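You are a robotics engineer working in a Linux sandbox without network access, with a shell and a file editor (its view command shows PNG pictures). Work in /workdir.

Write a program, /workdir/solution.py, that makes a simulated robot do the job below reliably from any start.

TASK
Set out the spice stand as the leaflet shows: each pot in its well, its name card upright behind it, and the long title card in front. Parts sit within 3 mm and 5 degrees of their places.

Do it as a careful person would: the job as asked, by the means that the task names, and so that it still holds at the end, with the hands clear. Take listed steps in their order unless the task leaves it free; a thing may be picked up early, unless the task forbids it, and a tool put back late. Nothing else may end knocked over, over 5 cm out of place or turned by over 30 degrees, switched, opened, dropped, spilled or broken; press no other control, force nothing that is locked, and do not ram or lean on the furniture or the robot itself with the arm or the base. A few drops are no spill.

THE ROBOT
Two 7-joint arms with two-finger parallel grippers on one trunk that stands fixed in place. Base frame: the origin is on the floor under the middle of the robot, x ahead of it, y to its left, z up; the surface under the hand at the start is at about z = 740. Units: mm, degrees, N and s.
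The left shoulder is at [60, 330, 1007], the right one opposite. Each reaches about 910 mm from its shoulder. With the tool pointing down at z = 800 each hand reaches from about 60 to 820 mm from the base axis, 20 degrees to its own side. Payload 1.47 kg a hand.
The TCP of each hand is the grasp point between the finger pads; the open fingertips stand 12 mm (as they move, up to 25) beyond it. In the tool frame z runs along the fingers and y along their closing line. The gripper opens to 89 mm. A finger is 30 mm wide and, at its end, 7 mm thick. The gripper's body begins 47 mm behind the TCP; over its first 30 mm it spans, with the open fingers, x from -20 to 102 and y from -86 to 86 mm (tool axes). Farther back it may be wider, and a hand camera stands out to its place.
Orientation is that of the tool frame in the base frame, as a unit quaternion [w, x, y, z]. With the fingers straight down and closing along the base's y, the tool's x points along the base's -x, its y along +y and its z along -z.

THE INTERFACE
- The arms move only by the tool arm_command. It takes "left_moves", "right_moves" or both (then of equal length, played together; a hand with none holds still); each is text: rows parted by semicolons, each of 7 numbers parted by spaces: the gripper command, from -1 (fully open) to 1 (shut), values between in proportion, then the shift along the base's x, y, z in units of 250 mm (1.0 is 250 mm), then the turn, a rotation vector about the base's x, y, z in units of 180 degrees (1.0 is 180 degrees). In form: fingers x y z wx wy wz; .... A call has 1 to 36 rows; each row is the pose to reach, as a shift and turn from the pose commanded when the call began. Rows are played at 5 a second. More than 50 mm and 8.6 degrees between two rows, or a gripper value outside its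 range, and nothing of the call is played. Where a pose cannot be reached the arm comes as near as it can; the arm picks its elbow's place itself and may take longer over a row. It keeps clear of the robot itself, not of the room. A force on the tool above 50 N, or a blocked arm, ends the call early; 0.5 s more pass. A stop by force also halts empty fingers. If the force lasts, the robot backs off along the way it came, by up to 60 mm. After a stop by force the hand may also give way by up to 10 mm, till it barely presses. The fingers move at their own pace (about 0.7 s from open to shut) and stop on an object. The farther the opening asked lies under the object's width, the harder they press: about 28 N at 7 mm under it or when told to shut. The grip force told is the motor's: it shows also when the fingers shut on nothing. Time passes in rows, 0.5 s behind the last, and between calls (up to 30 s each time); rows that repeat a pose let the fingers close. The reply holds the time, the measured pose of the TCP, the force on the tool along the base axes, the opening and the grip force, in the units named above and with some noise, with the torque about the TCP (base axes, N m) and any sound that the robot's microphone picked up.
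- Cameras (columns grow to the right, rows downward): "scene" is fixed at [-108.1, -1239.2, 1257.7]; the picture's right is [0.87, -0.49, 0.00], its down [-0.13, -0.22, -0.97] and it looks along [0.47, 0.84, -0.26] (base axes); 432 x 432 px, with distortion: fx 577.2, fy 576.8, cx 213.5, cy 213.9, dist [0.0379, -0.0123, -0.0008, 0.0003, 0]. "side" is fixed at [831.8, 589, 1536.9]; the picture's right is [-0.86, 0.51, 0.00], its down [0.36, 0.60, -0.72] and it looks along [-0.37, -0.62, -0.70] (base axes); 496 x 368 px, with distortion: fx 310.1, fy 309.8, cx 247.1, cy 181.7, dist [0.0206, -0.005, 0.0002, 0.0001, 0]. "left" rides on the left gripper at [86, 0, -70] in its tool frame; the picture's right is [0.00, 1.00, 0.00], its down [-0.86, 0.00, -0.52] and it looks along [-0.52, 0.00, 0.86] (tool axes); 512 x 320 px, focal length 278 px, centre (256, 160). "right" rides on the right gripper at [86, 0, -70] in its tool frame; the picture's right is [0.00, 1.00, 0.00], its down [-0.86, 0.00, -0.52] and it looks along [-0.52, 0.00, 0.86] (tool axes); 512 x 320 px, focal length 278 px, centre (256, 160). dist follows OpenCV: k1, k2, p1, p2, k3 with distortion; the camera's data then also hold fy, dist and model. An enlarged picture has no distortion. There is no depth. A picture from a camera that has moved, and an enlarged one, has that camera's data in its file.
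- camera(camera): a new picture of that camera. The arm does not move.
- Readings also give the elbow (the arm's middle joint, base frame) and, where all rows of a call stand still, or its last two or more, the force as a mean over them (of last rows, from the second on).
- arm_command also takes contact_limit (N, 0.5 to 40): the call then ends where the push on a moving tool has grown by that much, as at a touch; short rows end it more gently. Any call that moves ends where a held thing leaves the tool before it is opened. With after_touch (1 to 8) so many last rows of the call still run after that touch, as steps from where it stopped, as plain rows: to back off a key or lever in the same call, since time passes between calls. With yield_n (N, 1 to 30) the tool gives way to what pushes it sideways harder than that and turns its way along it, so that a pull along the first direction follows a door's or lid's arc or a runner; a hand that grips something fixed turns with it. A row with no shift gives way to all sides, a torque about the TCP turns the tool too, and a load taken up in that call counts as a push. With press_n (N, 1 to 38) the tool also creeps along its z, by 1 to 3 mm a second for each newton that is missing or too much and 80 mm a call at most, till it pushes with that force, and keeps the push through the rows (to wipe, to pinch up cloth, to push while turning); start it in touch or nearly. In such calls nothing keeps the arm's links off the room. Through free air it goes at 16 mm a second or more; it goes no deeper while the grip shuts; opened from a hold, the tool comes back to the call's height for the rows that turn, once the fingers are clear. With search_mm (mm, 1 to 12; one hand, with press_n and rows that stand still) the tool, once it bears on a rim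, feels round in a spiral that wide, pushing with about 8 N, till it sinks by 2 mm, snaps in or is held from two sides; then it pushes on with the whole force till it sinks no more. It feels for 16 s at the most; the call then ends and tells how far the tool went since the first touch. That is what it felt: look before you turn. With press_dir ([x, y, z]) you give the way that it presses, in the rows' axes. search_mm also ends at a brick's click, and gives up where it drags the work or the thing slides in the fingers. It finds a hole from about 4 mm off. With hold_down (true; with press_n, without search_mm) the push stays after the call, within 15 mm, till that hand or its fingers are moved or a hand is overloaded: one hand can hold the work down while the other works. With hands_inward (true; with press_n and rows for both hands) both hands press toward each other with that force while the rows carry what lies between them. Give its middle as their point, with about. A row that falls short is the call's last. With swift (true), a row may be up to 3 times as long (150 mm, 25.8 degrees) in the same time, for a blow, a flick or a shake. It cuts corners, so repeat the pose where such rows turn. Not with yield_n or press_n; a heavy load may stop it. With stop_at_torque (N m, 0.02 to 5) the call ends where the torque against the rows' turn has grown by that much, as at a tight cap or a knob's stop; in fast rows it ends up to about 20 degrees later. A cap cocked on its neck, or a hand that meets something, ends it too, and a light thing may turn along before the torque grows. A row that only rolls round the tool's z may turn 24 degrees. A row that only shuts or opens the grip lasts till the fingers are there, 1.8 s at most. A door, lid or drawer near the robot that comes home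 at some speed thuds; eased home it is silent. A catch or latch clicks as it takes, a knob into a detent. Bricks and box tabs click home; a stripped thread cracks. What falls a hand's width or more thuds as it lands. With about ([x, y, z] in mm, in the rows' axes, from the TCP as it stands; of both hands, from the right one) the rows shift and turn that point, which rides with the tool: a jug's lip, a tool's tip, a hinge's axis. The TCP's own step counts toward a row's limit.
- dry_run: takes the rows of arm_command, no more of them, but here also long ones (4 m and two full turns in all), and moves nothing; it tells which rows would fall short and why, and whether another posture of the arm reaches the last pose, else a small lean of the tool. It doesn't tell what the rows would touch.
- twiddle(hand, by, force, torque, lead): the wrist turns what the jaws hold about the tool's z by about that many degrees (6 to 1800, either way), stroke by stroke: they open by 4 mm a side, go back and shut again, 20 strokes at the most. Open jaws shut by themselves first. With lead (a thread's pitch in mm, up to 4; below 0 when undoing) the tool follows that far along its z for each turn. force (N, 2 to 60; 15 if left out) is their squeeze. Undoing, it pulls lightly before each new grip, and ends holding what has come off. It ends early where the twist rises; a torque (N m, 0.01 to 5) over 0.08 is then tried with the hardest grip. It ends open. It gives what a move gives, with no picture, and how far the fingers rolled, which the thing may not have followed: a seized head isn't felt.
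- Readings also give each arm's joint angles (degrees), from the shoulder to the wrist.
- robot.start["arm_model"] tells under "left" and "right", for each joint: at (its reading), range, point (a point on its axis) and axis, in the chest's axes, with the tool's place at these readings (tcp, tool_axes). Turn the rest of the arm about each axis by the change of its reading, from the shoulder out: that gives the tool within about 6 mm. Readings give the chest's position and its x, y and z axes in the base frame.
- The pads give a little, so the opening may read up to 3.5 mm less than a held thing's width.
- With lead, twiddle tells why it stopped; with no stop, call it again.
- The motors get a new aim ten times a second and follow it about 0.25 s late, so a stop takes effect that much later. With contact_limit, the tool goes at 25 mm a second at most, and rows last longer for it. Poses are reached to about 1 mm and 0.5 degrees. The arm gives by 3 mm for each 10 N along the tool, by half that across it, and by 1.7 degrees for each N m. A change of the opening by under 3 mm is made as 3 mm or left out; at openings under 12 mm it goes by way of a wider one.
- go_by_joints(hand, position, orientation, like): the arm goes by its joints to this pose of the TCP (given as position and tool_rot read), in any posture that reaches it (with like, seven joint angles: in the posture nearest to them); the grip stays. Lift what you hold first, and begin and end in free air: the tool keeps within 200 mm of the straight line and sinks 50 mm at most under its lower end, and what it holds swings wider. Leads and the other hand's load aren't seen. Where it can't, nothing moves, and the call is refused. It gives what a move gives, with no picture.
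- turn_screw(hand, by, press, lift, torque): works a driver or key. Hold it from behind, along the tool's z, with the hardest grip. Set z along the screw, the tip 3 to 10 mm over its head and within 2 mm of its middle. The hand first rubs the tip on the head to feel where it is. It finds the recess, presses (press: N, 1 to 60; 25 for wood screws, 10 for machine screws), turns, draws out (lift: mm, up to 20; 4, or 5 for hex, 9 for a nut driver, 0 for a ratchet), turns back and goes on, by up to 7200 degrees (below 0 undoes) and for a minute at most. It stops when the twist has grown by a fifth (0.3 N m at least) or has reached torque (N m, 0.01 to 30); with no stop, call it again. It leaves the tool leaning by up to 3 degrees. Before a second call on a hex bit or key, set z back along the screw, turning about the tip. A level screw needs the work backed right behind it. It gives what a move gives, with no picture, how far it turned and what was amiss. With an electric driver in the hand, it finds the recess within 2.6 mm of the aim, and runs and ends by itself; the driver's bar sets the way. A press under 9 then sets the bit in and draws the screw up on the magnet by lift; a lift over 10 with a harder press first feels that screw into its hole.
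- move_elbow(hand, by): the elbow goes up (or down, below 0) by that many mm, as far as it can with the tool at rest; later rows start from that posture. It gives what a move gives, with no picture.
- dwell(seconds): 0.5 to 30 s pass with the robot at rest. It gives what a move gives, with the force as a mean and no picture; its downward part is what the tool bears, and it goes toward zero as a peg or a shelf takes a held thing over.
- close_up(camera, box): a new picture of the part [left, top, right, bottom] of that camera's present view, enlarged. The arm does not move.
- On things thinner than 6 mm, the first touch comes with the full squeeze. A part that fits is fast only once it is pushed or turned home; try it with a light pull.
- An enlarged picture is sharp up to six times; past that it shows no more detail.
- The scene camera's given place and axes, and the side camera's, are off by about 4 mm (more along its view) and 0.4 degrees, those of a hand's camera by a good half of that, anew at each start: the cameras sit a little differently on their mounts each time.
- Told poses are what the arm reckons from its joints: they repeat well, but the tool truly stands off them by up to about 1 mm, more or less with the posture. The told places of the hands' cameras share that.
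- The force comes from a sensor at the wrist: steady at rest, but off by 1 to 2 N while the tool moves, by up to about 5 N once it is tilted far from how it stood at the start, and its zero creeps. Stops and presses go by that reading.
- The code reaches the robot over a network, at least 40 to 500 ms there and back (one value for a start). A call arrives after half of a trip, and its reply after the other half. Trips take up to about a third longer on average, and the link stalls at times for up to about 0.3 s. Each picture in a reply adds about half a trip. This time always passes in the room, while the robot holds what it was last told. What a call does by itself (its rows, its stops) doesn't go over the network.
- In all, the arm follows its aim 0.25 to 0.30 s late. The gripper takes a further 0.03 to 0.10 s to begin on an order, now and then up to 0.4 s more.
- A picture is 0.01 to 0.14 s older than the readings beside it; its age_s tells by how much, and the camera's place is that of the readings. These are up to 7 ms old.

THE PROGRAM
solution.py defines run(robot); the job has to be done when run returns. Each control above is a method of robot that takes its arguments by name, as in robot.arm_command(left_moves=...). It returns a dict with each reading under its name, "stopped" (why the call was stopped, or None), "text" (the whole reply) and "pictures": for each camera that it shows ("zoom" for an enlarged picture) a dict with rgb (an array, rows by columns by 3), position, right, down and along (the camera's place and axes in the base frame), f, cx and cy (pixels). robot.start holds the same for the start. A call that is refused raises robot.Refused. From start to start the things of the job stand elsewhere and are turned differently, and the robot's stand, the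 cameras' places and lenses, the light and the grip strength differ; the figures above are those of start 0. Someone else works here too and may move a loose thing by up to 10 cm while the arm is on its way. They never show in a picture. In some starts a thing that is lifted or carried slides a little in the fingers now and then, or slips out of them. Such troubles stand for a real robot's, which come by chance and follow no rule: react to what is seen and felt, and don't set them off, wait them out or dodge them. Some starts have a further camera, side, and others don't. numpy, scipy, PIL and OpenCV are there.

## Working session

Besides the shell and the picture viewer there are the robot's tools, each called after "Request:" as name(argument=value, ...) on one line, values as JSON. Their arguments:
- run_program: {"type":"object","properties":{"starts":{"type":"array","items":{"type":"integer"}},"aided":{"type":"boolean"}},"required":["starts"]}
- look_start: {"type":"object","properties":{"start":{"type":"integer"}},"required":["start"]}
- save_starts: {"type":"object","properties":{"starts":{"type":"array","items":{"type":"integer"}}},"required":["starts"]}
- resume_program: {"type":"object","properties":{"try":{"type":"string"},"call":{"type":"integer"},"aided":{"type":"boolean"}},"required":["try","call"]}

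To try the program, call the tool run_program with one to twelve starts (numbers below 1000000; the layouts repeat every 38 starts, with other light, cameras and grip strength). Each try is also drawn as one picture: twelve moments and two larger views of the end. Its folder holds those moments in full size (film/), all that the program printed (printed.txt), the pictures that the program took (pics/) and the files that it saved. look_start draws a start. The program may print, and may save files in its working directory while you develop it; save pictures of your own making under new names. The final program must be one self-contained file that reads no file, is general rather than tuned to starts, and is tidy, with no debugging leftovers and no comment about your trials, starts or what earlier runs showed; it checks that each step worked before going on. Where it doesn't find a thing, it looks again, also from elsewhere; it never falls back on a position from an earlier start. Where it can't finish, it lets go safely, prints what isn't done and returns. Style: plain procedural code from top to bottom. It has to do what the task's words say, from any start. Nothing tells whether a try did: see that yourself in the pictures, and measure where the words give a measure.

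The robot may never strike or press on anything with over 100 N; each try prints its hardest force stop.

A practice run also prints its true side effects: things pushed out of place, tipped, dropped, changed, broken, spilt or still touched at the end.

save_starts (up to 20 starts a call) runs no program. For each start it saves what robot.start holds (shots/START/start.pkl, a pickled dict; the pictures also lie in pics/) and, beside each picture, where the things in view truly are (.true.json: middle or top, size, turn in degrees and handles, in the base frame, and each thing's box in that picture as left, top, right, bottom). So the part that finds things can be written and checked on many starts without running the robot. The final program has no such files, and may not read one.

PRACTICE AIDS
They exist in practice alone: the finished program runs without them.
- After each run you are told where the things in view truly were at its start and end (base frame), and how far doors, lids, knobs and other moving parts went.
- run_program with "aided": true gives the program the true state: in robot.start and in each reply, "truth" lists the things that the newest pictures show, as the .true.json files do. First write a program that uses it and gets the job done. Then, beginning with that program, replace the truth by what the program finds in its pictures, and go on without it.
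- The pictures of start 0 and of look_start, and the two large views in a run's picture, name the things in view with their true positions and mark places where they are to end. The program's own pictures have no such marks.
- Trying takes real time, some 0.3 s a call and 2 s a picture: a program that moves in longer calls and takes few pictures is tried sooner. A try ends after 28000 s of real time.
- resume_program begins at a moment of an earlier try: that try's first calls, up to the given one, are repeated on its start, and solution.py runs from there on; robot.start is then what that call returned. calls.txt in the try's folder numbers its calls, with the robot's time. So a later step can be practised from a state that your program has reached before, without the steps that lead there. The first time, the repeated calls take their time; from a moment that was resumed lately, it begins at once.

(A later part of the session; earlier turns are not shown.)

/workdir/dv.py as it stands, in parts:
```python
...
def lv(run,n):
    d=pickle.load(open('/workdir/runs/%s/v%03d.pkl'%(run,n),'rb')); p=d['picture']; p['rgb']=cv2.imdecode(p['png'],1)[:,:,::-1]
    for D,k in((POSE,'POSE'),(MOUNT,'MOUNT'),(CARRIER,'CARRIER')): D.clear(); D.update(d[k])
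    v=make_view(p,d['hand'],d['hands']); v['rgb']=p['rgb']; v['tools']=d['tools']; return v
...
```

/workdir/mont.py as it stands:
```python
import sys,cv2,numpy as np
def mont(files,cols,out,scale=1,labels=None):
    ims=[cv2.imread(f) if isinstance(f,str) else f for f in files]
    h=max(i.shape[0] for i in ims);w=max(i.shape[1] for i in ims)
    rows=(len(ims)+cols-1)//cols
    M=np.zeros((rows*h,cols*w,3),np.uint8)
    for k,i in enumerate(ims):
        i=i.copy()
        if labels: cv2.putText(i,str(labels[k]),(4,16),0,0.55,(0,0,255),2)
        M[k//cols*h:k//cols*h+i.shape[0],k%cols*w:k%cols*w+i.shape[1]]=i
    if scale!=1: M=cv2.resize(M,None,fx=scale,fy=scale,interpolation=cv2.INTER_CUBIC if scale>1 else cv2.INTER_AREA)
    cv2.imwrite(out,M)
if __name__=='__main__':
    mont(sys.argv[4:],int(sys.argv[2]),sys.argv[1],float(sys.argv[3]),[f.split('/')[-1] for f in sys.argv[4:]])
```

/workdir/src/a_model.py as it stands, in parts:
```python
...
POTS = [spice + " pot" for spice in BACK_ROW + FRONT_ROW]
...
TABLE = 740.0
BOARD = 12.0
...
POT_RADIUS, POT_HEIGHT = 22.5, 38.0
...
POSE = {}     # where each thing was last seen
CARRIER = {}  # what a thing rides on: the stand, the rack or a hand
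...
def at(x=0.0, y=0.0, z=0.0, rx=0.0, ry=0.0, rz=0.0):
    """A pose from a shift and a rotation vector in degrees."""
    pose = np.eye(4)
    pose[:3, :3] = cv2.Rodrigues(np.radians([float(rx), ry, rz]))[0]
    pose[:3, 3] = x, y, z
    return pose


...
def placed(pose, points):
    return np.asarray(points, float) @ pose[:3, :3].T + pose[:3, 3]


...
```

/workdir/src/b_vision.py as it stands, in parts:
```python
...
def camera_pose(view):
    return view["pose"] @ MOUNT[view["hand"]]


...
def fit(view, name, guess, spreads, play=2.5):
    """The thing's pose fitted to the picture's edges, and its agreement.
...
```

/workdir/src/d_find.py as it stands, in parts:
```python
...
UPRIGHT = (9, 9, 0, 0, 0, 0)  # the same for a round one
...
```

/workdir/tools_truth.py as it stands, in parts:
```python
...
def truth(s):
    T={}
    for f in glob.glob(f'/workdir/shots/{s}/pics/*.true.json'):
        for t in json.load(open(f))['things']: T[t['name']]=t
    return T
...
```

```bash
cd /workdir && cat src/e_work.py src/z_dev.py; cat build.sh ed.py dv.py tools_truth.py
```

```text
# ----------------------------------------------------------------- planning

HOVER = DEPTH + 30  # how far above its seat a part is measured


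def hand_for(name):
    return "left" if name in POTS else "right"


def approach_opening(name):
    return 60 if name in POTS else 14


def grips(name):
    """The hand's possible poses in a part's frame, each with a cost."""
    if name in POTS:
        return [(at(z=POT_HEIGHT - 8, ry=-tilt) @ DOWN @ at(z=-12), abs(tilt - 5) / 4) for tilt in (0, 5, 10, 15)]
    length, height = CARD_SIZE[name]
    choices = []
    for x, flip, tilt in itertools.product((0, -37, 37) if length > 100 else (0,), (0, 180), range(-40, 41, 5)):
        overlap = 0.5 - 15 * np.sin(np.radians(abs(tilt))) if length > 100 else 13
        grip = at(x, 0, height - overlap, rz=flip) @ at(ry=tilt) @ DOWN @ at(z=-12)
        choices.append((grip, (tilt / 12) ** 2 * (5 if length > 100 else 1) + abs(x) / 10))
    return choices


def plan(name, stand, check_room=True):
    """The cheapest way to take a part and seat it.

    Returns the cost, the hand's pose for taking it, the part's pose as it is then
    held, and its seat in the stand's frame.
    """
    hand, points, obstacles = hand_for(name), skin(hand_boxes(approach_opening(name))), things(name)

    def cost(pose, lift):
        total = strain(hand, pose) + strain(hand, raised(pose, lift))
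        total += 30 * max(0, pose[0, 0] - 0.3)  # the camera keeps away from what stands behind
        total += abs(roll(hand, pose) - (70 if hand == "left" else 270)) / 40
        if check_room and total < 300:
            gap = clearance(placed(pose, points), obstacles)
            total += max(0, 6 - gap) ** 2 / 2 + 30 * max(0, 0.5 - gap)
        return total

    if name in POTS:
        takes = seats = [(at(rz=turn), 0) for turn in range(0, 360, 10)]
    else:
        takes, seats = [(at(rx=lean), 6 * lean ** 2) for lean in (0, -1, 1, -2, 2)], [(at(), 0)]
    options = []
    for grip, price in grips(name):
        take_costs = [cost(POSE[name] @ turn @ grip, DEPTH) + extra for turn, extra in takes]
        seat_costs = [cost(stand @ SEAT[name] @ turn @ grip, HOVER) for turn, _ in seats]
        held, seat = POSE[name] @ takes[np.argmin(take_costs)][0], SEAT[name] @ seats[np.argmin(seat_costs)][0]
        options.append((price + min(take_costs) + min(seat_costs), held @ grip, held, seat))
    return min(options, key=lambda option: option[0])


def near_face():
    """The stand's side that faces the robot: a pose on it, with x pointing at the stand's weight."""
    faces = [POSE["stand"] @ at(y=15, rz=turn) @ at(x=-depth) for turn, depth in ((0, 111), (90, 111), (180, 111), (270, 81))]
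    return max(faces, key=lambda face: face[0, 0])


def plan_pull():
    """How far to draw the stand toward the robot so that all its places are in easy reach."""
    stand, inward = POSE["stand"], -near_face()[:3, 0]
    outline, obstacles = placed(stand, skin(BOXES["stand"])), things("stand")
    options = []
    for distance in range(0, 121, 15):
        shifts = [distance * at(rz=turn)[:3, :3] @ inward for turn in (0, -6, 6, -12, 12)]
        gaps = [min(clearance(outline + k * shift, obstacles) for k in (0.25, 0.5, 0.75, 1)) for shift in shifts]
        shift, gap = max(zip(shifts, gaps), key=lambda option: min(option[1], 6))
        cost = sum(plan(name, at(*shift) @ stand, False)[0] for name in STEPS)
        options.append((cost + (distance > 0) * (15 + distance / 3 + 10 * max(0, 3 - gap)), shift))
    return min(options, key=lambda option: option[0])[1]


def watch_pose(name):
    """Where the left hand sees a card's slot nearly face on, clear of the right arm."""
    seat = POSE["stand"] @ SEAT[name]
    target = placed(seat, (0, 0, HOVER))
    arm = np.linspace(SHOULDER["right"][:2], target[:2], 40)
    options = []
    for side, turn in itertools.product((90, -90), range(-45, 46, 5)):
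        bearing = heading(seat[:, 0]) + side + turn
        if not -115 < (bearing + 180) % 360 - 180 < 0:
            continue
        pose = viewpoint("left", target, bearing, 56, 310)
        room = norm(arm - placed(pose, (0, 0, -247))[:2], axis=1).min()
        options.append((strain("left", pose) + abs(turn) / 2 + max(0, 200 - room) / 2, pose))
    return min(options, key=lambda option: option[0])[1]


# ----------------------------------------------------------------- the work

def lower(hand, goal, step=3, limit=4):
    """Go down by feel; returns how far above the goal the hand came to rest."""
    move(hand, goal, step=step, still=2, limit=limit)
    return tool(hand)[2, 3] - goal[2, 3]


def rise(hand, by):
    move(hand, eased(hand, raised(AIM[hand], by)), step=15, still=3)


def draw_stand_near():
    """Take the stand by the wall between two wells and draw it within easy reach."""
    for _ in range(3):
        shift = plan_pull()
        if not shift.any():
            return
        options = []
        for hand, (_, y, z), x, flip, tilt in itertools.product(SHOULDER, WELLS[::3], (-37, 37), (90, 270), (0, 6, 12)):
            grip = at(x, y, z - 9 + tilt / 4, rz=flip) @ at(ry=-tilt) @ DOWN @ at(z=-fingertip(42))
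            pose = POSE["stand"] @ grip
            gap = clearance(placed(pose, skin(hand_boxes(42)[-3:])), things())
            cost = strain(hand, pose) + strain(hand, at(*shift) @ pose) + 30 * max(0, pose[0, 0] - 0.3)
            options.append((cost + tilt / 2 + z / 5 + max(0, 10 - gap) ** 2, hand, grip))
        _, hand, grip = min(options, key=lambda option: option[0])
        park(other(hand))
        travel(hand, eased(hand, raised(POSE["stand"] @ grip, 60)), 44)
        if not follow(take_view(hand), "stand"):
            find_stand(hand, POSE["stand"][:2, 3])
            continue
        goal = at(*shift) @ POSE["stand"]
        if lower(hand, POSE["stand"] @ grip) < 3:
            set_fingers(hand, 20)
            if width(hand) > 24:
                before = tool(hand)
                move(hand, goal @ grip, step=5, still=3, limit=25)
                note("stand", at(*(tool(hand) - before)[:2, 3]) @ POSE["stand"])
                ROBOT["drawn"] = ROBOT["drawn"] + (tool(hand) - before)[:2, 3]
            set_fingers(hand, 44)
        rise(hand, 60)
        if not follow(take_view(hand), "stand"):
            find_stand(hand, POSE["stand"][:2, 3])
        if norm((POSE["stand"] - goal)[:2, 3]) < 10:
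            return


def push_stand_back():
    """Push the stand back by as much as it was drawn, with two fingertips on its near face."""
    for _ in range(3):
        shift, face = at(*-ROBOT["drawn"]), near_face()
        if shift[:3, 3] @ face[:3, 0] < 3:
            return
        pose = face @ at(z=12, ry=-16) @ DOWN @ at(15, 0, -fingertip(75))
        hand = min(SHOULDER, key=lambda hand: strain(hand, pose) + strain(hand, shift @ pose))
        grip, away = inv(POSE["stand"]) @ pose, at(*-18 * face[:3, 0])
        park(other(hand))
        travel(hand, raised(away @ pose, 110), 75)
        if not follow(take_view(hand), "stand"):
            find_stand(hand, POSE["stand"][:2, 3])
            continue
        before = POSE["stand"]
        move(hand, raised(away @ before @ grip, 50), step=20, still=0)
        if lower(hand, away @ before @ grip, 5) < 3:
            move(hand, before @ grip, shift @ before @ grip, step=4, still=3, limit=25)
            note("stand", at(*(tool(hand) - before @ grip)[:2, 3]) @ before)
        move(hand, away @ AIM[hand], raised(away @ AIM[hand], 110), step=15, still=3)
        if not follow(take_view(hand), "stand"):
            find_stand(hand, POSE["stand"][:2, 3])
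        ROBOT["drawn"] = ROBOT["drawn"] + (POSE["stand"] - before)[:2, 3]


def still_there(view, name):
    """Look at a part from above before taking it; returns whether it is where it was."""
    before = POSE[name]
    if CARRIER.get(name) in ("rack", "stand"):
        if not follow(view, CARRIER[name]):
            (find_cards if CARRIER[name] == "rack" else lambda around: find_stand(view["hand"], around))(before[:2, 3])
            return False
    else:
        pose, quality = fit(view, name, before, UPRIGHT, 4)
        if quality < SURE or not has_colour(view, name, pose):
            if name in find_pots(before[:2, 3]):
                raise Trouble("the %s was not found" % name)
            return False
        POSE[name] = pose
    return norm((POSE[name] - before)[:3, 3]) < 6


def take(name):
    """Pick a part up; returns its seat in the stand's frame, turned as it is to be set."""
    hand = hand_for(name)
    for _ in range(5):
        _, grip, held, seat = plan(name, POSE["stand"])
        grip, held = inv(POSE[name]) @ grip, inv(POSE[name]) @ held
        travel(hand, eased(hand, raised(POSE[name] @ grip, 70)), approach_opening(name))
        if not still_there(take_view(hand), name):
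            continue
        move(hand, eased(hand, raised(POSE[name] @ grip, 40)), step=15, still=0)
        if lower(hand, POSE[name] @ grip, 5, 6) < 3:
            set_fingers(hand, 30 if name in POTS else 0)
            if abs(width(hand) - (44.5 if name in POTS else CARD_THICKNESS)) < (3.5 if name in POTS else 1.3):
                POSE[name], CARRIER[name] = POSE[name] @ held, hand
                move(hand, raised(AIM[hand], DEPTH + 2), step=6)
                return seat
            set_fingers(hand, approach_opening(name))
        rise(hand, 70)
    raise Trouble("the %s could not be taken" % name)


def watch(name):
    """A close view of a card and the stand, from the left hand, tied to the stand's known pose."""
    view = take_view("left", placed(POSE["stand"] @ SEAT[name], (0, 0, HOVER)), 250)
    guesses = [POSE["stand"]] + sweep(view, POSE["stand"], EDGES["stand"], 8, [0])
    pose, quality = best_fit(view, "stand", guesses, (3, 3, 1.5, 0.15, 0.15, 0.4))
    if quality < SURE:
        raise Trouble("the stand is not where it was")
    view["pose"] = POSE["stand"] @ inv(pose) @ view["pose"]
    return view


def measure_held(name):
    """Measure the stand, and how the part lies in the fingers."""
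    hand = hand_for(name)
    view = take_view(hand)
    if not follow(view, "stand"):
        raise Trouble("the stand is not where it was")
    if name in POTS:
        turn = inv(POSE[name]) @ tool(hand)
        guess = POSE[name] @ at(rz=heading(turn[:, 1]) - 90)
        pose, quality = fit(view, name, guess, (5, 0.7, 5, 0.5, 6, 0), 4)
        pose = pose @ inv(guess) @ POSE[name]
    else:
        view = watch(name)
        face = POSE[name] @ at(z=CARD_SIZE[name][1] / 2, rx=90)
        edges = placed_edges(inv(face) @ POSE[name], EDGES[name])
        slid = sweep(view, face, edges, 25, np.arange(-30, 31, 1.5), 2, 1)
        pose, quality = best_fit(view, name, [POSE[name]] + [pose @ inv(face) @ POSE[name] for pose in slid],
                                 (5, 0.05, 5, 0.02, 5, 0.02))
    if quality < 0.5:
        raise Trouble("the %s is not seen in the fingers" % name)
    POSE[name] = pose


def seating(name, seat, lift):
    """The hand's pose that brings the part it holds this far above its seat."""
    return raised(POSE["stand"] @ seat, lift) @ inv(POSE[name]) @ tool(hand_for(name))


def seat_part(name, seat):
    """Bring the held part over its place, set it in and let go."""
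    hand = hand_for(name)
    travel(hand, eased(hand, seating(name, seat, HOVER)))
    for attempt in range(6):
        expected = seating(name, seat, 0)
        measure_held(name)
        change = parts(inv(expected) @ seating(name, seat, 0))
        if norm(change[:3]) > 6 or norm(change[3:]) > 4:
            travel(hand, eased(hand, seating(name, seat, HOVER)))
            continue
        move(hand, seating(name, seat, DEPTH + 6), step=8)
        goal = seating(name, seat, 0.3)
        short = lower(hand, goal, 2.5)
        if 1.5 < short < DEPTH - 4:
            short = lower(hand, goal, 1.5, 7)
        if short < 1.5:
            set_fingers(hand, approach_opening(name) - 1)
            POSE[name], CARRIER[name] = POSE["stand"] @ seat, "stand"
            move(hand, raised(AIM[hand], 28), step=10, still=0)
            rise(hand, 40)
            return
        move(hand, eased(hand, raised(AIM[hand], HOVER - short)), step=8, still=3)
    raise Trouble("the %s does not go into its place" % name)


def sits_right(name):
    """Look whether a part sits in its place."""
    if name in POTS:
        view = take_view("left")
        follow(view, "stand")
        pose, quality = fit(view, name, POSE[name], (2, 2, 3, 3, 3, 0), 4)
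    else:
        view = watch(name)
        pose, quality = fit(view, name, POSE[name], (1.5, 0.3, 3, 2, 3, 0.3), 4)
    off = inv(POSE["stand"] @ SEAT[name]) @ pose
    lean = np.degrees(np.arccos(min(1, off[2, 2])))
    if quality > 0.5:
        POSE[name] = pose
    return quality > 0.5 and norm(off[:3, 3]) < 2.5 and lean < 4.5 and has_colour(view, name, pose)


def set_part(name):
    if name in POTS:
        park("right")
    else:
        travel("left", watch_pose(name), FULLY_OPEN)
    for _ in range(3):
        seat_part(name, take(name))
        if sits_right(name):
            return
    raise Trouble("the %s does not sit right" % name)


def run(robot):
    ROBOT.update(robot=robot, readings=robot.start, drawn=np.zeros(2))
    for hand in SHOULDER:
        AIM[hand], OPENING[hand], MOUNT[hand] = tool(hand), FULLY_OPEN, at()
    for hand in SHOULDER:
        park(hand)
    calibrate("left", (650, 20))
    x, y = POSE["stand"][:2, 3]
    if find_pots((x, y + 245)):
        raise Trouble("the pots were not all found")
    park("left")
    calibrate("right", (x, y))
    find_cards((x, y - 270))
    draw_stand_near()
    for name in STEPS:
        set_part(name)
    push_stand_back()
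    for hand in ("right", "left"):
        park(hand)


# ======== development only
import pickle as _pk, time as _tm, traceback as _tb
np.set_printoptions(precision=2, suppress=True, linewidth=200)
_D = {"n": 0, "truth": {}}
def _wrap(fname, after=None, before=None):
    f = globals()[fname]
    def g(*a, **k):
        if before: before(*a, **k)
        r = f(*a, **k)
        if after: after(r, *a, **k)
        return r
    globals()[fname] = g
def _clock(): return "%6.1f" % ROBOT["readings"].get("clock", 0)
def _mv(r, hand, *goals, **k):
    R = ROBOT["readings"]; e = parts(inv(goals[-1]) @ tool(hand)) if goals else np.zeros(6)
    print(_clock(), "  mv", hand[0], tool(hand)[:3, 3].round(), "e", e[:3].round(1), round(norm(e[3:]), 1), "sl %d roll %d w %.1f" % (slack(hand, tool(hand)), roll(hand, tool(hand)), width(hand)),
          "F", np.round(R[hand + "_wrist_force"], 0), "elb", int(R[hand + "_elbow"][2]), R["stopped"] or "", "SOUND " + R["text"][-200:] if "thud" in R["text"] or "click" in R["text"] else "")
_wrap("move", _mv)
_make = make_view
def make_view(picture, hand, hands):
    v = _make(picture, hand, hands); _D["n"] += 1; v["n"] = _D["n"]
    d = {k: picture[k] for k in ("position", "right", "down", "along", "f", "cx", "cy")}
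    d["png"] = cv2.imencode(".png", np.array(picture["rgb"])[:, :, ::-1])[1]
    _pk.dump(dict(picture=d, hand=hand, hands=hands, POSE=dict(POSE), MOUNT=dict(MOUNT), CARRIER=dict(CARRIER), tools={h: tool(h) for h in SHOULDER}), open("v%03d.pkl" % v["n"], "wb"))
    return v
def _bf(r, view, name, *a, **k): print(_clock(), "  fit v%d" % view["n"], name, parts(r[0]).round(1), "q %.2f" % r[1])
_wrap("best_fit", _bf)
def _f(r, view, name, guess, *a, **k):
    import sys
    if sys._getframe(2).f_code.co_name in ("still_there", "measure_held", "sits_right", "take"):
        print(_clock(), "  fit v%d" % view["n"], name, "d", parts(inv(guess) @ r[0]).round(1), "q %.2f" % r[1])
_wrap("fit", _f)
_wrap("calibrate", lambda r, h, *a: print(_clock(), "MOUNT", h, parts(MOUNT[h])))
_wrap("plan_pull", lambda r: print(_clock(), "PULL", r))
_wrap("find_pots", lambda r, *a: print(_clock(), "POTS missing", r, {n[:4]: POSE[n][:3, 3].round().tolist() for n in POTS if n in POSE}, "pot board" in POSE))
_wrap("set_part", None, lambda n, *a: print(_clock(), "PART", n))
_wrap("sits_right", lambda r, n, *a: print(_clock(), "SITS", n, r, parts(inv(POSE["stand"] @ SEAT[n]) @ POSE[n]).round(1)))
_mh = measure_held
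def measure_held(name, *a):
    b = POSE[name]; r = _mh(name, *a); print(_clock(), "HELD", name, parts(inv(b) @ POSE[name])); return r
_wrap("lower", lambda r, *a, **k: print(_clock(), "  lower short %.1f" % r))
_run = run
def run(robot):
    import sys, io
    out = sys.stdout; log = open("log.txt", "w"); sys.stdout = log; t = _tm.time()
    try:
        _run(robot)
    except Exception:
        _tb.print_exc(file=log)
    finally:
        sys.stdout = out; log.close()
    L = open("log.txt").read().splitlines()
    print("real %.0f s;" % (_tm.time() - t), "clock", _clock(), "views", _D["n"], "sits", sum("SITS" in l and "True" in l for l in L), "/", sum("SITS" in l for l in L), "|", L[-1][:150])
#!/bin/bash
cd /workdir; cat src/[a-e]_*.py > core.py
if [ "$1" = final ]; then cp core.py solution.py; else cat core.py src/z_dev.py > solution.py; fi
python3 -m py_compile solution.py && wc -l solution.py
import re
def sub(f,a,b):
    s=open(f).read(); assert a in s,(f,a); open(f,'w').write(s.replace(a,b))
def subdef(f,name,new):
    s=open(f).read(); i=s.index('def %s('%name); m=re.search(r'\n\n\n(?=\S)',s[i:]); j=i+m.start() if m else len(s.rstrip('\n'))
    open(f,'w').write(s[:i]+new.strip('\n')+s[j:] if new else s[:i]+s[j+3:])
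A,B,C,D,W,Z=['src/'+n+'.py' for n in('a_model','b_vision','c_motion','d_find','e_work','z_dev')]
import pickle,glob,time,sys
for f in sorted(glob.glob('/workdir/src/[a-e]_*.py')): exec(open(f).read())
from mont import mont
np.set_printoptions(precision=2,suppress=True,linewidth=170)
def lv(run,n):
    d=pickle.load(open('/workdir/runs/%s/v%03d.pkl'%(run,n),'rb')); p=d['picture']; p['rgb']=cv2.imdecode(p['png'],1)[:,:,::-1]
    for D,k in((POSE,'POSE'),(MOUNT,'MOUNT'),(CARRIER,'CARRIER')): D.clear(); D.update(d[k])
    v=make_view(p,d['hand'],d['hands']); v['rgb']=p['rgb']; v['tools']=d['tools']; return v
def draw(v,names=(),sc=2,r=12):
    im=cv2.resize(np.ascontiguousarray(v['rgb'][:,:,::-1]),None,fx=sc,fy=sc,interpolation=cv2.INTER_CUBIC)
    for n in names:
        n,T=(n,POSE[n]) if isinstance(n,str) else n
        e=EDGES[n][in_sight(v,n,T,EDGES[n][:,:3])]
        for x,y in pixels(v,camera_pose(v),placed(T,e[:,:3])): cv2.circle(im,(int((x*sc-0.5)*16),int((y*sc-0.5)*16)),r,(0,255,0) if n in('stand','rack') else (255,0,255),-1,cv2.LINE_AA,4)
    return im
if __name__=='__main__':
    run=sys.argv[1]; sc=float(sys.argv[2]); ims=[]; ns=[int(a) for a in sys.argv[3:] if a.isdigit()]
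    for n in ns:
        v=lv(run,n); ims.append(draw(v,[] if 'raw' in sys.argv else list(POSE),sc))
    mont(ims,max(1,int(1600/512/sc)),'/workdir/v/a.png',1,ns)
import json,glob,pickle,numpy as np
def truth(s):
    T={}
    for f in glob.glob(f'/workdir/shots/{s}/pics/*.true.json'):
        for t in json.load(open(f))['things']: T[t['name']]=t
    return T
if __name__=='__main__':
  for s in range(38):
    T=truth(s); d=pickle.load(open(f'shots/{s}/start.pkl','rb'))
    print(s,list(d['pictures']),d['left_position'],d['right_position'])
    for n,t in T.items():
        if 'pot' in n and 'board' not in n or 'name card' in n: continue
        print('    ',n,t.get('centre'),t.get('size'),t.get('yaw'),t.get('foot_top_z'))
    print('    ',sorted(n.split()[0] for n in T if n.endswith('pot')), len([n for n in T if 'name card' in n]), {tuple(t['size']) for n,t in T.items() if n.endswith('pot') or 'name card' in n})
```

```bash
cd /workdir && ls runs shots | head -80; nproc; free -g; python3 tools_truth.py | head -60; cat shots/0/pics/000_scene.true.json | head -c 3500
```

```text
runs:
002_start1
004_start0
005_start0
006_start0
007_start0
008_start0
009_start1
009_start9
010_start17
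010_start20
010_start22
010_start24
010_start31
010_start36
010_start5
010_start8
011_start0
012_start0
012_start41
013_start0
013_start1

shots:
0
1
10
11
12
13
14
15
16
17
18
19
2
20
21
22
23
24
25
26
27
28
29
3
30
31
32
33
34
35
36
37
4
5
6
7
8
9
2
               total        used        free      shared  buff/cache   available
Mem:               3           0           3           0           0           3
Swap:              0           0           0
0 ['scene', 'right', 'left', 'side'] [433.0, 163.1, 1074.5] [357.7, -597.8, 1093.0]
     spice stand [627.0, 5.0, 768.0] [222.0, 192.0, 56.0] -86.0 [740.0, 796.0]
     long title card [549.0, -261.0, 771.0] [150.0, 2.0, 38.0] -94.0 [752.0, 790.0]
     grey pot board [641.0, 265.0, 746.0] [170.0, 240.0, 12.0] -83.0 [740.0, 752.0]
     blue lead [556.0, -660.0, 743.0] None None None
     ['oregano', 'paprika', 'pepper', 'salt', 'sumac', 'turmeric'] 6 {(50.0, 2.0, 66.0), (45.0, 45.0, 38.0)}
1 ['scene', 'right', 'left', 'side'] [325.3, 630.0, 1013.1] [378.3, -573.4, 1096.2]
     spice stand [682.0, 75.0, 768.0] [222.0, 192.0, 56.0] -91.0 [740.0, 796.0]
     long title card [606.0, -222.0, 771.0] [150.0, 2.0, 38.0] -86.0 [752.0, 790.0]
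     blue lead [606.0, -610.0, 743.0] None None None
     red lead [606.0, -460.0, 743.0] None None None
     ['oregano', 'paprika', 'pepper', 'salt', 'sumac', 'turmeric'] 6 {(50.0, 2.0, 66.0), (45.0, 45.0, 38.0)}
2 ['scene', 'right', 'left', 'side'] [421.0, 339.6, 1028.5] [402.3, -538.4, 1097.9]
     spice stand [615.0, 116.0, 768.0] [222.0, 192.0, 56.0] -89.0 [740.0, 796.0]
     long title card [536.0, -124.0, 771.0] [150.0, 2.0, 38.0] -95.0 [752.0, 790.0]
     grey pot board [619.0, 359.0, 746.0] [170.0, 240.0, 12.0] -78.0 [740.0, 752.0]
     blue lead [556.0, -560.0, 743.0] None None None
     ['oregano', 'paprika', 'pepper', 'salt', 'sumac', 'turmeric'] 6 {(50.0, 2.0, 66.0), (45.0, 45.0, 38.0)}
3 ['scene', 'right', 'left', 'side'] [462.8, 652.6, 1041.8] [331.7, -624.0, 995.8]
     spice stand [665.0, -48.0, 768.0] [222.0, 192.0, 56.0] -87.0 [740.0, 796.0]
     long title card [588.0, -325.0, 771.0] [150.0, 2.0, 38.0] -84.0 [752.0, 790.0]
     red lead [606.0, -560.0, 743.0] None None None
     blue lead [606.0, -710.0, 743.0] None None None
     ['oregano', 'paprika', 'pepper', 'salt', 'sumac', 'turmeric'] 6 {(50.0, 2.0, 66.0), (45.0, 45.0, 38.0)}
4 ['scene', 'right', 'left', 'side'] [416.5, 201.5, 1073.6] [342.3, -614.0, 1005.7]
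     spice stand [670.0, -42.0, 768.0] [222.0, 192.0, 56.0] -90.0 [740.0, 796.0]
     long title card [577.0, -283.0, 771.0] [150.0, 2.0, 38.0] -99.0 [752.0, 790.0]
     red lead [606.0, -560.0, 743.0] None None None
     blue lead [606.0, -710.0, 743.0] None None None
     ['oregano', 'paprika', 'pepper', 'salt', 'sumac', 'turmeric'] 6 {(50.0, 2.0, 66.0), (45.0, 45.0, 38.0)}
5 ['scene', 'right', 'left', 'side'] [452.5, 225.7, 996.5] [455.8, -660.7, 1060.1]
     spice stand [685.0, 27.0, 768.0] [222.0, 192.0, 56.0] -91.0 [740.0, 796.0]
     long title card [608.0, -254.0, 771.0] [150.0, 2.0, 38.0] -84.0 [752.0, 790.0]
     grey pot board [672.0, 273.0, 746.0] [170.0, 240.0, 12.0] -107.0 [740.0, 752.0]
     blue lead [606.0, -660.0, 743.0] None None None
     ['oregano', 'paprika', 'pepper', 'salt', 'sumac', 'turmeric'] 6 {(50.0, 2.0, 66.0), (45.0, 45.0, 38.0)}
6 ['scene', 'right', 'left', 'side'] [396.0, 238.8, 1044.4] [469.2, -644.5, 1007.2]
     spice stand [652.0, 60.0, 768.0] [222.0, 192.0, 56.0] -84.0 [740.0, 796.0]
     long title card [612.0, -214.0, 771.0] [150.0, 2.0, 38.0] -90.0 [752.0, 790.0]
     blue lead [606.0, -610.0, 743.0] None None None
     yellow lead [606.0, -760.0, 743.0] None None None
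     ['oregano', 'paprika', 'pepper', 'salt', 'sumac', 'turmeric'] 6 {(50.0, 2.0, 66.0), (45.0, 45.0, 38.0)}
7 ['scene', 'right', 'left', 'side'] [453.3, 664.4, 1043.5] [341.4, -615.2, 1066.6]
     spice stand [692.0, -36.0, 768.0] [222.0, 192.0, 56.0] -86.0 [740.0, 796.0]
     long title card [606.0, -319.0, 771.0] [150.0, 2.0, 38.0] -91.0 [752.0, 790.0]
     red lead [606.0, -560.0, 743.0] None None None
     blue lead [606.0, -710.0, 743.0] None None None
     ['oregano', 'paprika', 'pepper', 'salt', 'sumac', 'turmeric'] 6 {(50.0, 2.0, 66.0), (45.0, 45.0, 38.0)}
8 ['scene', 'right', 'left', 'side'] [449.6, 266.8, 1102.9] [479.6, -630.6, 1045.1]
     spice stand [641.0, 73.0, 768.0] [222.0, 192.0, 56.0] -92.0 [740.0, 796.0]
     long title card [607.0, -208.0, 771.0] [150.0, 2.0, 38.0] -85.0 [752.0, 790.0]
     blue lead [606.0, -610.0, 743.0] None None None
     yellow lead [606.0, -760.0, 743.0] None None None
     ['oregano', 'paprika', 'pepper', 'salt', 'sumac', 'turmeric'] 6 {(50.0, 2.0, 66.0), (45.0, 45.0, 38.0)}
9 ['scene', 'right', 'left', 'side'] [453.7, 91.1, 1000.1] [400.0, -233.0, 1100.3]
     spice stand [619.0, -91.0, 768.0] [222.0, 192.0, 56.0] -87.0 [740.0, 796.0]
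     long title card [526.0, -364.0, 771.0] [150.0, 2.0, 38.0] -92.0 [752.0, 790.0]
     grey pot board [636.0, 141.0, 746.0] [170.0, 240.0, 12.0] -86.0 [740.0, 752.0]
     grey card board [606.0, -366.0, 752.0] [220.0, 240.0, 24.0] -92.0 [740.0, 764.0]
     ['oregano', 'paprika', 'pepper', 'salt', 'sumac', 'turmeric'] 6 {(50.0, 2.0, 66.0), (45.0, 45.0, 38.0)}
{"time_s": 0.0, "things": [{"name": "spice stand", "centre": [627.0, 5.0, 768.0], "size": [222.0, 192.0, 56.0], "yaw": -86.0, "tilt": 0, "foot_top_z": [740.0, 796.0], "box": [172, 230, 279, 285]}, {"name": "paprika pot", "centre": [646.0, 225.0, 771.0], "size": [45.0, 45.0, 38.0], "yaw": -83.0, "tilt": 0, "foot_top_z": [752.0, 790.0], "box": [185, 224, 200, 241]}, {"name": "paprika name card", "centre": [704.0, -343.0, 785.0], "size": [50.0, 2.0, 66.0], "yaw": -94.0, "tilt": 0, "foot_top_z": [752.0, 818.0], "box": [327, 269, 343, 301]}, {"name": "turmeric pot", "centre": [556.0, 296.0, 771.0], "size": [45.0, 45.0, 38.0], "yaw": -83.0, "tilt": 0, "foot_top_z": [752.0, 790.0], "box": [147, 223, 162, 239]}, {"name": "turmeric name card", "centre": [713.0, -199.0, 785.0], "size": [50.0, 2.0, 66.0], "yaw": -94.0, "tilt": 0, "foot_top_z": [752.0, 818.0], "box": [291, 251, 304, 277]}, {"name": "oregano pot", "centre": [725.0, 235.0, 771.0], "size": [45.0, 45.0, 38.0], "yaw": -83.0, "tilt": 0, "foot_top_z": [752.0, 790.0], "box": [206, 220, 221, 234]}, {"name": "oregano name card", "centre": [633.0, -194.0, 785.0], "size": [50.0, 2.0, 66.0], "yaw": -94.0, "tilt": 0, "foot_top_z": [752.0, 818.0], "box": [263, 256, 275, 284]}, {"name": "salt pot", "centre": [619.0, 306.0, 771.0], "size": [45.0, 45.0, 38.0], "yaw": -83.0, "tilt": 0, "foot_top_z": [752.0, 790.0], "box": [164, 220, 180, 235]}, {"name": "salt name card", "centre":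 [624.0, -338.0, 785.0], "size": [50.0, 2.0, 66.0], "yaw": -94.0, "tilt": 0, "foot_top_z": [752.0, 818.0], "box": [296, 275, 312, 307]}, {"name": "pepper pot", "centre": [566.0, 215.0, 771.0], "size": [45.0, 45.0, 38.0], "yaw": -83.0, "tilt": 0, "foot_top_z": [752.0, 790.0], "box": [161, 229, 177, 246]}, {"name": "pepper name card", "centre": [708.0, -271.0, 785.0], "size": [50.0, 2.0, 66.0], "yaw": -94.0, "tilt": 0, "foot_top_z": [752.0, 818.0], "box": [308, 260, 323, 289]}, {"name": "sumac pot", "centre": [715.0, 316.0, 771.0], "size": [45.0, 45.0, 38.0], "yaw": -83.0, "tilt": 0, "foot_top_z": [752.0, 790.0], "box": [191, 216, 205, 230]}, {"name": "sumac name card", "centre": [629.0, -266.0, 785.0], "size": [50.0, 2.0, 66.0], "yaw": -94.0, "tilt": 0, "foot_top_z": [752.0, 818.0], "box": [279, 264, 292, 295]}, {"name": "long title card", "centre": [549.0, -261.0, 771.0], "size": [150.0, 2.0, 38.0], "yaw": -94.0, "tilt": 0, "foot_top_z": [752.0, 790.0], "box": [238, 275, 273, 310]}, {"name": "grey pot board", "centre": [641.0, 265.0, 746.0], "size": [170.0, 240.0, 12.0], "yaw": -83.0, "tilt": 0, "foot_top_z": [740.0, 752.0], "box": [136, 226, 206, 254]}, {"name": "blue lead", "centre": [556.0, -660.0, 743.0], "corners": [[642.0, -698.0, 747.0], [642.0, -623.0, 747.0], [513.0, -612.0, 742.0], [519.0, -710.0, 742.0]], "top_z": 747.0, "box": [351, 365, 434, 418]}]}Traceback (most recent call last):
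  File "/workdir/tools_truth.py", line 14, in <module>
    print('    ',sorted(n.split()[0] for n in T if n.endswith('pot')), len([n for n in T if 'name card' in n]), {tuple(t['size']) for n,t in T.items() if n.endswith('pot') or 'name card' in n})
    ~~~~~^^^^^^^^^^^^^^^^^^^^^^^^^^^^^^^^^^^^^^^^^^^^^^^^^^^^^^^^^^^^^^^^^^^^^^^^^^^^^^^^^^^^^^^^^^^^^^^^^^^^^^^^^^^^^^^^^^^^^^^^^^^^^^^^^^^^^^^^^^^^^^^^^^^^^^^^^^^^^^^^^^^^^^^^^^^^^^^^^^^^^^^^
BrokenPipeError: [Errno 32] Broken pipe
```

View /workdir/start0/pics/000_side.png

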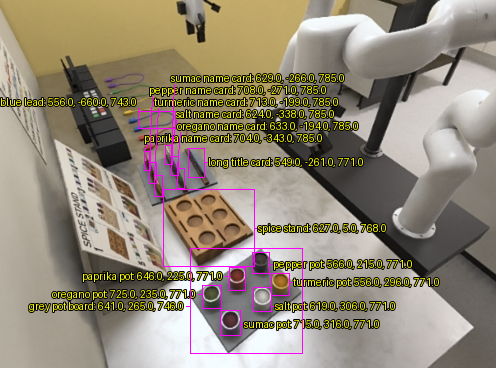

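```bash
cd /workdir && ls runs/013_start1 | head -8; ls runs/010_start5 | head -30; grep -E "POTS|pot board" runs/01[1-3]*/log.txt | cut -c1-260; grep -vE "  mv " runs/013_start1/log.txt | head -60 | cut -c1-200
```

```text
calls.txt
film
film.png
log.txt
pics
printed.txt
solution.py
v001.pkl
calls.txt
film
film.png
left_c0.pkl
left_c0.png
left_c0z.pkl
left_c0z.png
left_c1.pkl
left_c1.png
left_c1z.pkl
left_c1z.png
left_c2.pkl
left_c2.png
left_c2z.pkl
left_c2z.png
left_f.pkl
left_f.png
left_f0.pkl
left_f0.png
left_f1.pkl
left_f1.png
left_s.pkl
left_s.png
left_s0.pkl
left_s0.png
left_s1.pkl
left_s1.png
pics
printed.txt
right_c0.pkl
runs/011_start0/log.txt:  35.5   fit v4 pot board [639.7 264.2 740.    0.    0.   97.2] q 0.67
runs/011_start0/log.txt:  35.5 POTS missing [] {'salt': [618.0, 305.0, 752.0], 'pepp': [565.0, 214.0, 752.0], 'suma': [713.0, 316.0, 752.0], 'papr': [644.0, 224.0, 752.0], 'turm': [555.0, 295.0, 752.0], 'oreg': [724.0, 234.0, 752.0]} True
runs/011_start0/log.txt: 115.8 POTS missing [] {'salt': [574.0, 95.0, 782.0], 'pepp': [565.0, 214.0, 752.0], 'suma': [713.0, 315.0, 752.0], 'papr': [644.0, 224.0, 752.0], 'turm': [554.0, 295.0, 752.0], 'oreg': [723.0, 234.0, 752.0]} True
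runs/013_start0/log.txt:  35.5   fit v4 pot board [639.4 264.2 740.    0.    0.   97.3] q 0.68
runs/013_start0/log.txt:  35.5 POTS missing [] {'salt': [618.0, 306.0, 752.0], 'pepp': [565.0, 214.0, 752.0], 'suma': [714.0, 316.0, 752.0], 'papr': [645.0, 224.0, 752.0], 'turm': [555.0, 296.0, 752.0], 'oreg': [724.0, 234.0, 752.0]} True
runs/013_start1/log.txt:  44.5   fit v4 pot board [697.5 302.2 740.    0.    0.   90.8] q 0.65
runs/013_start1/log.txt:  44.5 POTS missing [] {'salt': [697.0, 344.0, 752.0], 'pepp': [623.0, 262.0, 740.0], 'suma': [788.0, 350.0, 740.0], 'papr': [706.0, 263.0, 740.0], 'turm': [617.0, 343.0, 752.0], 'oreg': [793.0, 258.0, 740.0]} True
runs/013_start1/log.txt: 132.8 POTS missing [] {'salt': [626.0, 146.0, 783.0], 'pepp': [618.0, 261.0, 752.0], 'suma': [776.0, 346.0, 752.0], 'papr': [709.0, 265.0, 740.0], 'turm': [624.0, 348.0, 740.0], 'oreg': [781.0, 257.0, 752.0]} True
  22.8   fit v1 stand [684.3  72.4 740.   -0.   -0.  -90.6] q 0.91
  35.4   fit v1 stand [682.7  72.2 742.   -0.1   0.  -90.6] q 0.92
  35.4   fit v2 stand [685.9  74.8 741.6   0.2  -0.1 -90.6] q 0.92
  35.4   fit v3 stand [680.3  74.  742.    0.1  -0.  -90.7] q 0.92
  35.4 MOUNT left [ 2.47 -1.58  1.27 -0.02 -0.    0.13]
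  44.5   fit v4 pot board [697.5 302.2 740.    0.    0.   90.8] q 0.65
  44.5 POTS missing [] {'salt': [697.0, 344.0, 752.0], 'pepp': [623.0, 262.0, 740.0], 'suma': [788.0, 350.0, 740.0], 'papr': [706.0, 263.0, 740.0], 'turm': [617.0, 343.0, 752.0], 'oreg': [793.0, 258.0
  51.4   fit v5 stand [683.4  75.8 740.   -0.   -0.  -90.4] q 0.90
  64.0   fit v5 stand [681.3  75.9 743.5   0.1   0.1 -90.4] q 0.93
  64.0   fit v6 stand [682.5  75.9 744.3   0.3   0.  -90.4] q 0.92
  64.0   fit v7 stand [682.1  75.  743.6  -0.1   0.  -90.4] q 0.92
  64.0 MOUNT right [ 0.43 -2.06  3.39 -0.08 -0.13 -0.04]
  73.4   fit v8 rack [ 685.9 -216.6  740.     0.     0.   -86. ] q 0.85
  73.4 PULL [-105.      0.79    0.  ]
  80.9   fit v9 stand [682.6  75.2 740.   -0.   -0.  -90.5] q 0.94
  86.6   lower short 0.5
  97.8   fit v10 stand [581.7  73.3 740.   -0.   -0.  -91. ] q 0.94
  97.8 PART salt pot
 105.6   fit v11 salt pot d [0.6 0.1 0.  0.  0.  0. ] q 0.96
 109.7   lower short 0.1
 116.9   fit v12 stand [582.7  73.1 740.   -0.   -0.  -91.2] q 0.94
 116.9   fit v12 salt pot d [ 0.  -0.3  0.1 -0.   0.4  0. ] q 0.91
 116.9 HELD salt pot [ 0.04 -0.29  0.08 -0.03  0.38 -0.  ]
 121.8   lower short -0.3
 126.6   fit v13 stand [582.6  72.8 740.   -0.   -0.  -91.2] q 0.93
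 126.6   fit v13 salt pot d [ 0.4  0.1 -0.2  0.2  0.5 -0. ] q 0.98
 126.6 SITS salt pot True [ -0.4   0.2  -0.2  -0.5   0.4 140. ]
 126.6 PART pepper pot
 129.8   fit v14 pepper pot d [ 0.2 -0.1  0.   0.   0.   0. ] q 0.48
 132.8 POTS missing [] {'salt': [626.0, 146.0, 783.0], 'pepp': [618.0, 261.0, 752.0], 'suma': [776.0, 346.0, 752.0], 'papr': [709.0, 265.0, 740.0], 'turm': [624.0, 348.0, 740.0], 'oreg': [781.0, 257.0
 136.8   fit v16 pepper pot d [0.8 0.1 0.  0.  0.  0. ] q 0.80
 141.1   lower short 0.1
 150.0   fit v17 stand [582.7  72.8 740.   -0.   -0.  -91.2] q 0.92
 150.0   fit v17 pepper pot d [ 0.7 -0.3 -0.1  0.2  0.4 -0. ] q 0.75
 150.0 HELD pepper pot [ 0.71 -0.29 -0.12  0.24  0.42 -0.  ]
 154.7   lower short -0.0
 159.5   fit v18 stand [582.8  72.9 740.   -0.   -0.  -91.3] q 0.92
 159.5   fit v18 pepper pot d [-0.2 -0.2 -1.3  0.   0.1  0. ] q 0.90
 159.5 SITS pepper pot True [  0.3   0.1  -1.3  -0.1   0.1 140. ]
 159.5 PART sumac pot
 163.4   fit v19 sumac pot d [ 1.5 -0.2  0.   0.   0.   0. ] q 0.90
 167.8   lower short 0.3
 178.7   fit v20 stand [582.6  72.8 740.   -0.   -0.  -91.3] q 0.91
 178.7   fit v20 sumac pot d [ 0.  -0.   0.1  0.2  0.6  0. ] q 0.79
 178.7 HELD sumac pot [ 0.02 -0.    0.13  0.19  0.55  0.  ]
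 183.6   lower short -0.2
 188.4   fit v21 stand [582.6  72.9 740.   -0.   -0.  -91.3] q 0.91
 188.4   fit v21 sumac pot d [-0.   0.3 -0.6 -0.2  0.2  0. ] q 0.96
 188.4 SITS sumac pot True [ -0.2  -0.2  -0.6  -0.4  -0.2 130. ]
 188.4 PART salt card
 195.8   fit v22 rack [ 685.6 -216.6  740.     0.     0.   -86.1] q 0.90
 200.0   lower short -0.2
 210.6   fit v23 stand [581.5  72.8 740.   -0.   -0.  -91.1] q 0.89
 210.6   fit v24 stand [582.6  72.6 740.2  -0.2   0.1 -91.3] q 0.93
 210.6   fit v24 salt card [665.3 145.1 824.9  -0.2  -0.3 -91.1] q 0.72
 210.6 HELD salt card [ 0.19 -0.   -0.84  0.   -0.29  0.  ]
 215.7   lower short -0.4
 220.5   fit v25 stand [582.7  72.6 740.1  -0.1   0.1 -91.3] q 0.94
 220.5   fit v25 salt card d [-0.7 -0.   1.7  1.1  0.1  0. ] q 0.69
 220.5 SITS salt card True [-0.7 -0.   1.7  1.1  0.1  0. ]
```

```bash
cd /workdir && python3 dv.py 013_start1 1 4 14 16 17 24 8
```

```text
(no output)
```

View /workdir/v/a.png

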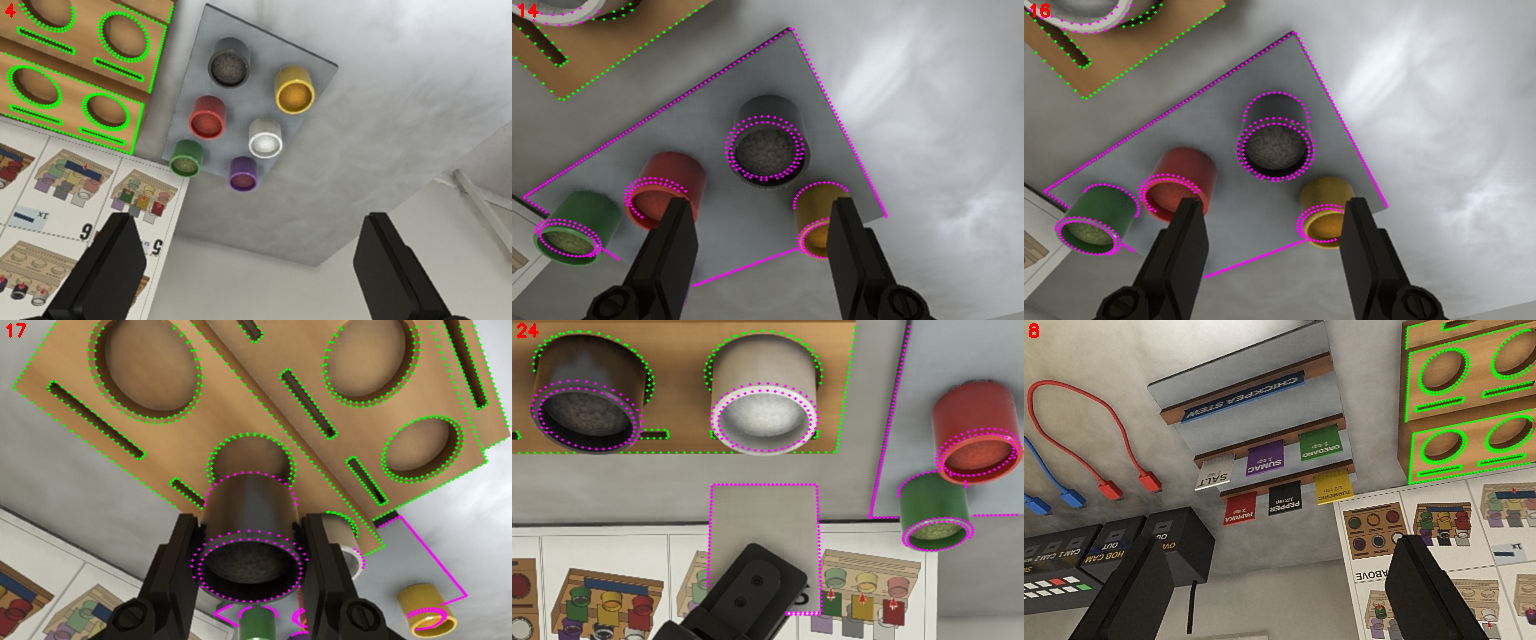

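```bash
cd /workdir && cat > t5.py <<'E'
from dv import *
from tools_truth import truth
def both(view,name,guess):
    eye=camera_pose(view)[:3,3]; rim=placed(guess,(0,0,POT_HEIGHT)); out=[]
    for floor in (TABLE+BOARD,TABLE):
        p=rim+(eye-rim)*(floor+POT_HEIGHT-rim[2])/(eye-rim)[2]
        out.append(fit(view,name,at(p[0],p[1],floor),UPRIGHT,4))
    return out
import re
for run,s in (('013_start1',1),('013_start0',0)):
    T=truth(s)
    L=open('runs/%s/log.txt'%run).read()
    ns=[4]+[int(m) for m in re.findall(r'fit v(\d+) \w+ pot d \[[^\]]* 0\. +0\. +0\. +0\. *\]',L)]
    for n in ns:
        v=lv(run,n); row=[]
        for nm in POTS:
            if nm not in CARRIER: c=T[nm]['centre']; POSE[nm]=at(c[0],c[1],752)
        for nm in POTS:
            if nm in CARRIER: continue
            r=both(v,nm,POSE[nm])
            if max(q for _,q in r)>0.3: row.append('%s %.2f/%.2f (%d)'%(nm[:4],r[0][1],r[1][1],norm(POSE[nm][:3,3]-camera_pose(v)[:3,3])))
        print(run,n,' '.join(row))
E
python3 t5.py
```

```text
013_start1 4 salt 0.88/0.82 (401) pepp 0.88/0.89 (349) suma 0.92/0.94 (448) papr 0.95/0.95 (387) turm 0.95/0.94 (365) oreg 0.86/0.88 (437)
013_start1 11 salt 0.96/0.87 (195) suma 0.90/0.87 (223) papr 0.97/0.88 (175) turm 0.95/0.86 (197) oreg 0.93/0.82 (208)
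013_start1 14 pepp 0.82/0.62 (183) papr 0.92/0.92 (216) turm 0.90/0.96 (229) oreg 0.90/0.80 (271)
013_start1 16 pepp 0.80/0.72 (196) papr 0.92/0.93 (230) turm 0.92/0.95 (240) oreg 0.90/0.82 (283)
013_start1 19 suma 0.90/0.84 (191) oreg 0.93/0.80 (179)
013_start1 34 papr 0.94/0.82 (180) turm 0.93/0.85 (210) oreg 0.83/0.92 (221)
013_start0 4 salt 0.89/0.83 (401) pepp 0.88/0.81 (357) suma 0.91/0.91 (459) papr 0.94/0.92 (397) turm 0.95/0.92 (371) oreg 0.92/0.91 (448)
013_start0 11 salt 0.96/0.72 (198) suma 0.81/0.00 (248) papr 0.94/0.76 (195) turm 0.96/0.87 (185) oreg 0.92/0.67 (241)
013_start0 14 pepp 0.89/0.69 (198) suma 0.90/0.72 (322) papr 0.92/0.67 (238) turm 0.94/0.89 (237) oreg 0.90/0.00 (295)
013_start0 17 suma 0.89/0.78 (198) oreg 0.94/0.85 (180)
013_start0 32 papr 0.94/0.79 (198) turm 0.95/0.80 (235) oreg 0.92/0.63 (234)
013_start0 35 turm 0.97/0.81 (198) oreg 0.92/0.91 (280)
013_start0 38 oreg 0.92/0.79 (198)
```

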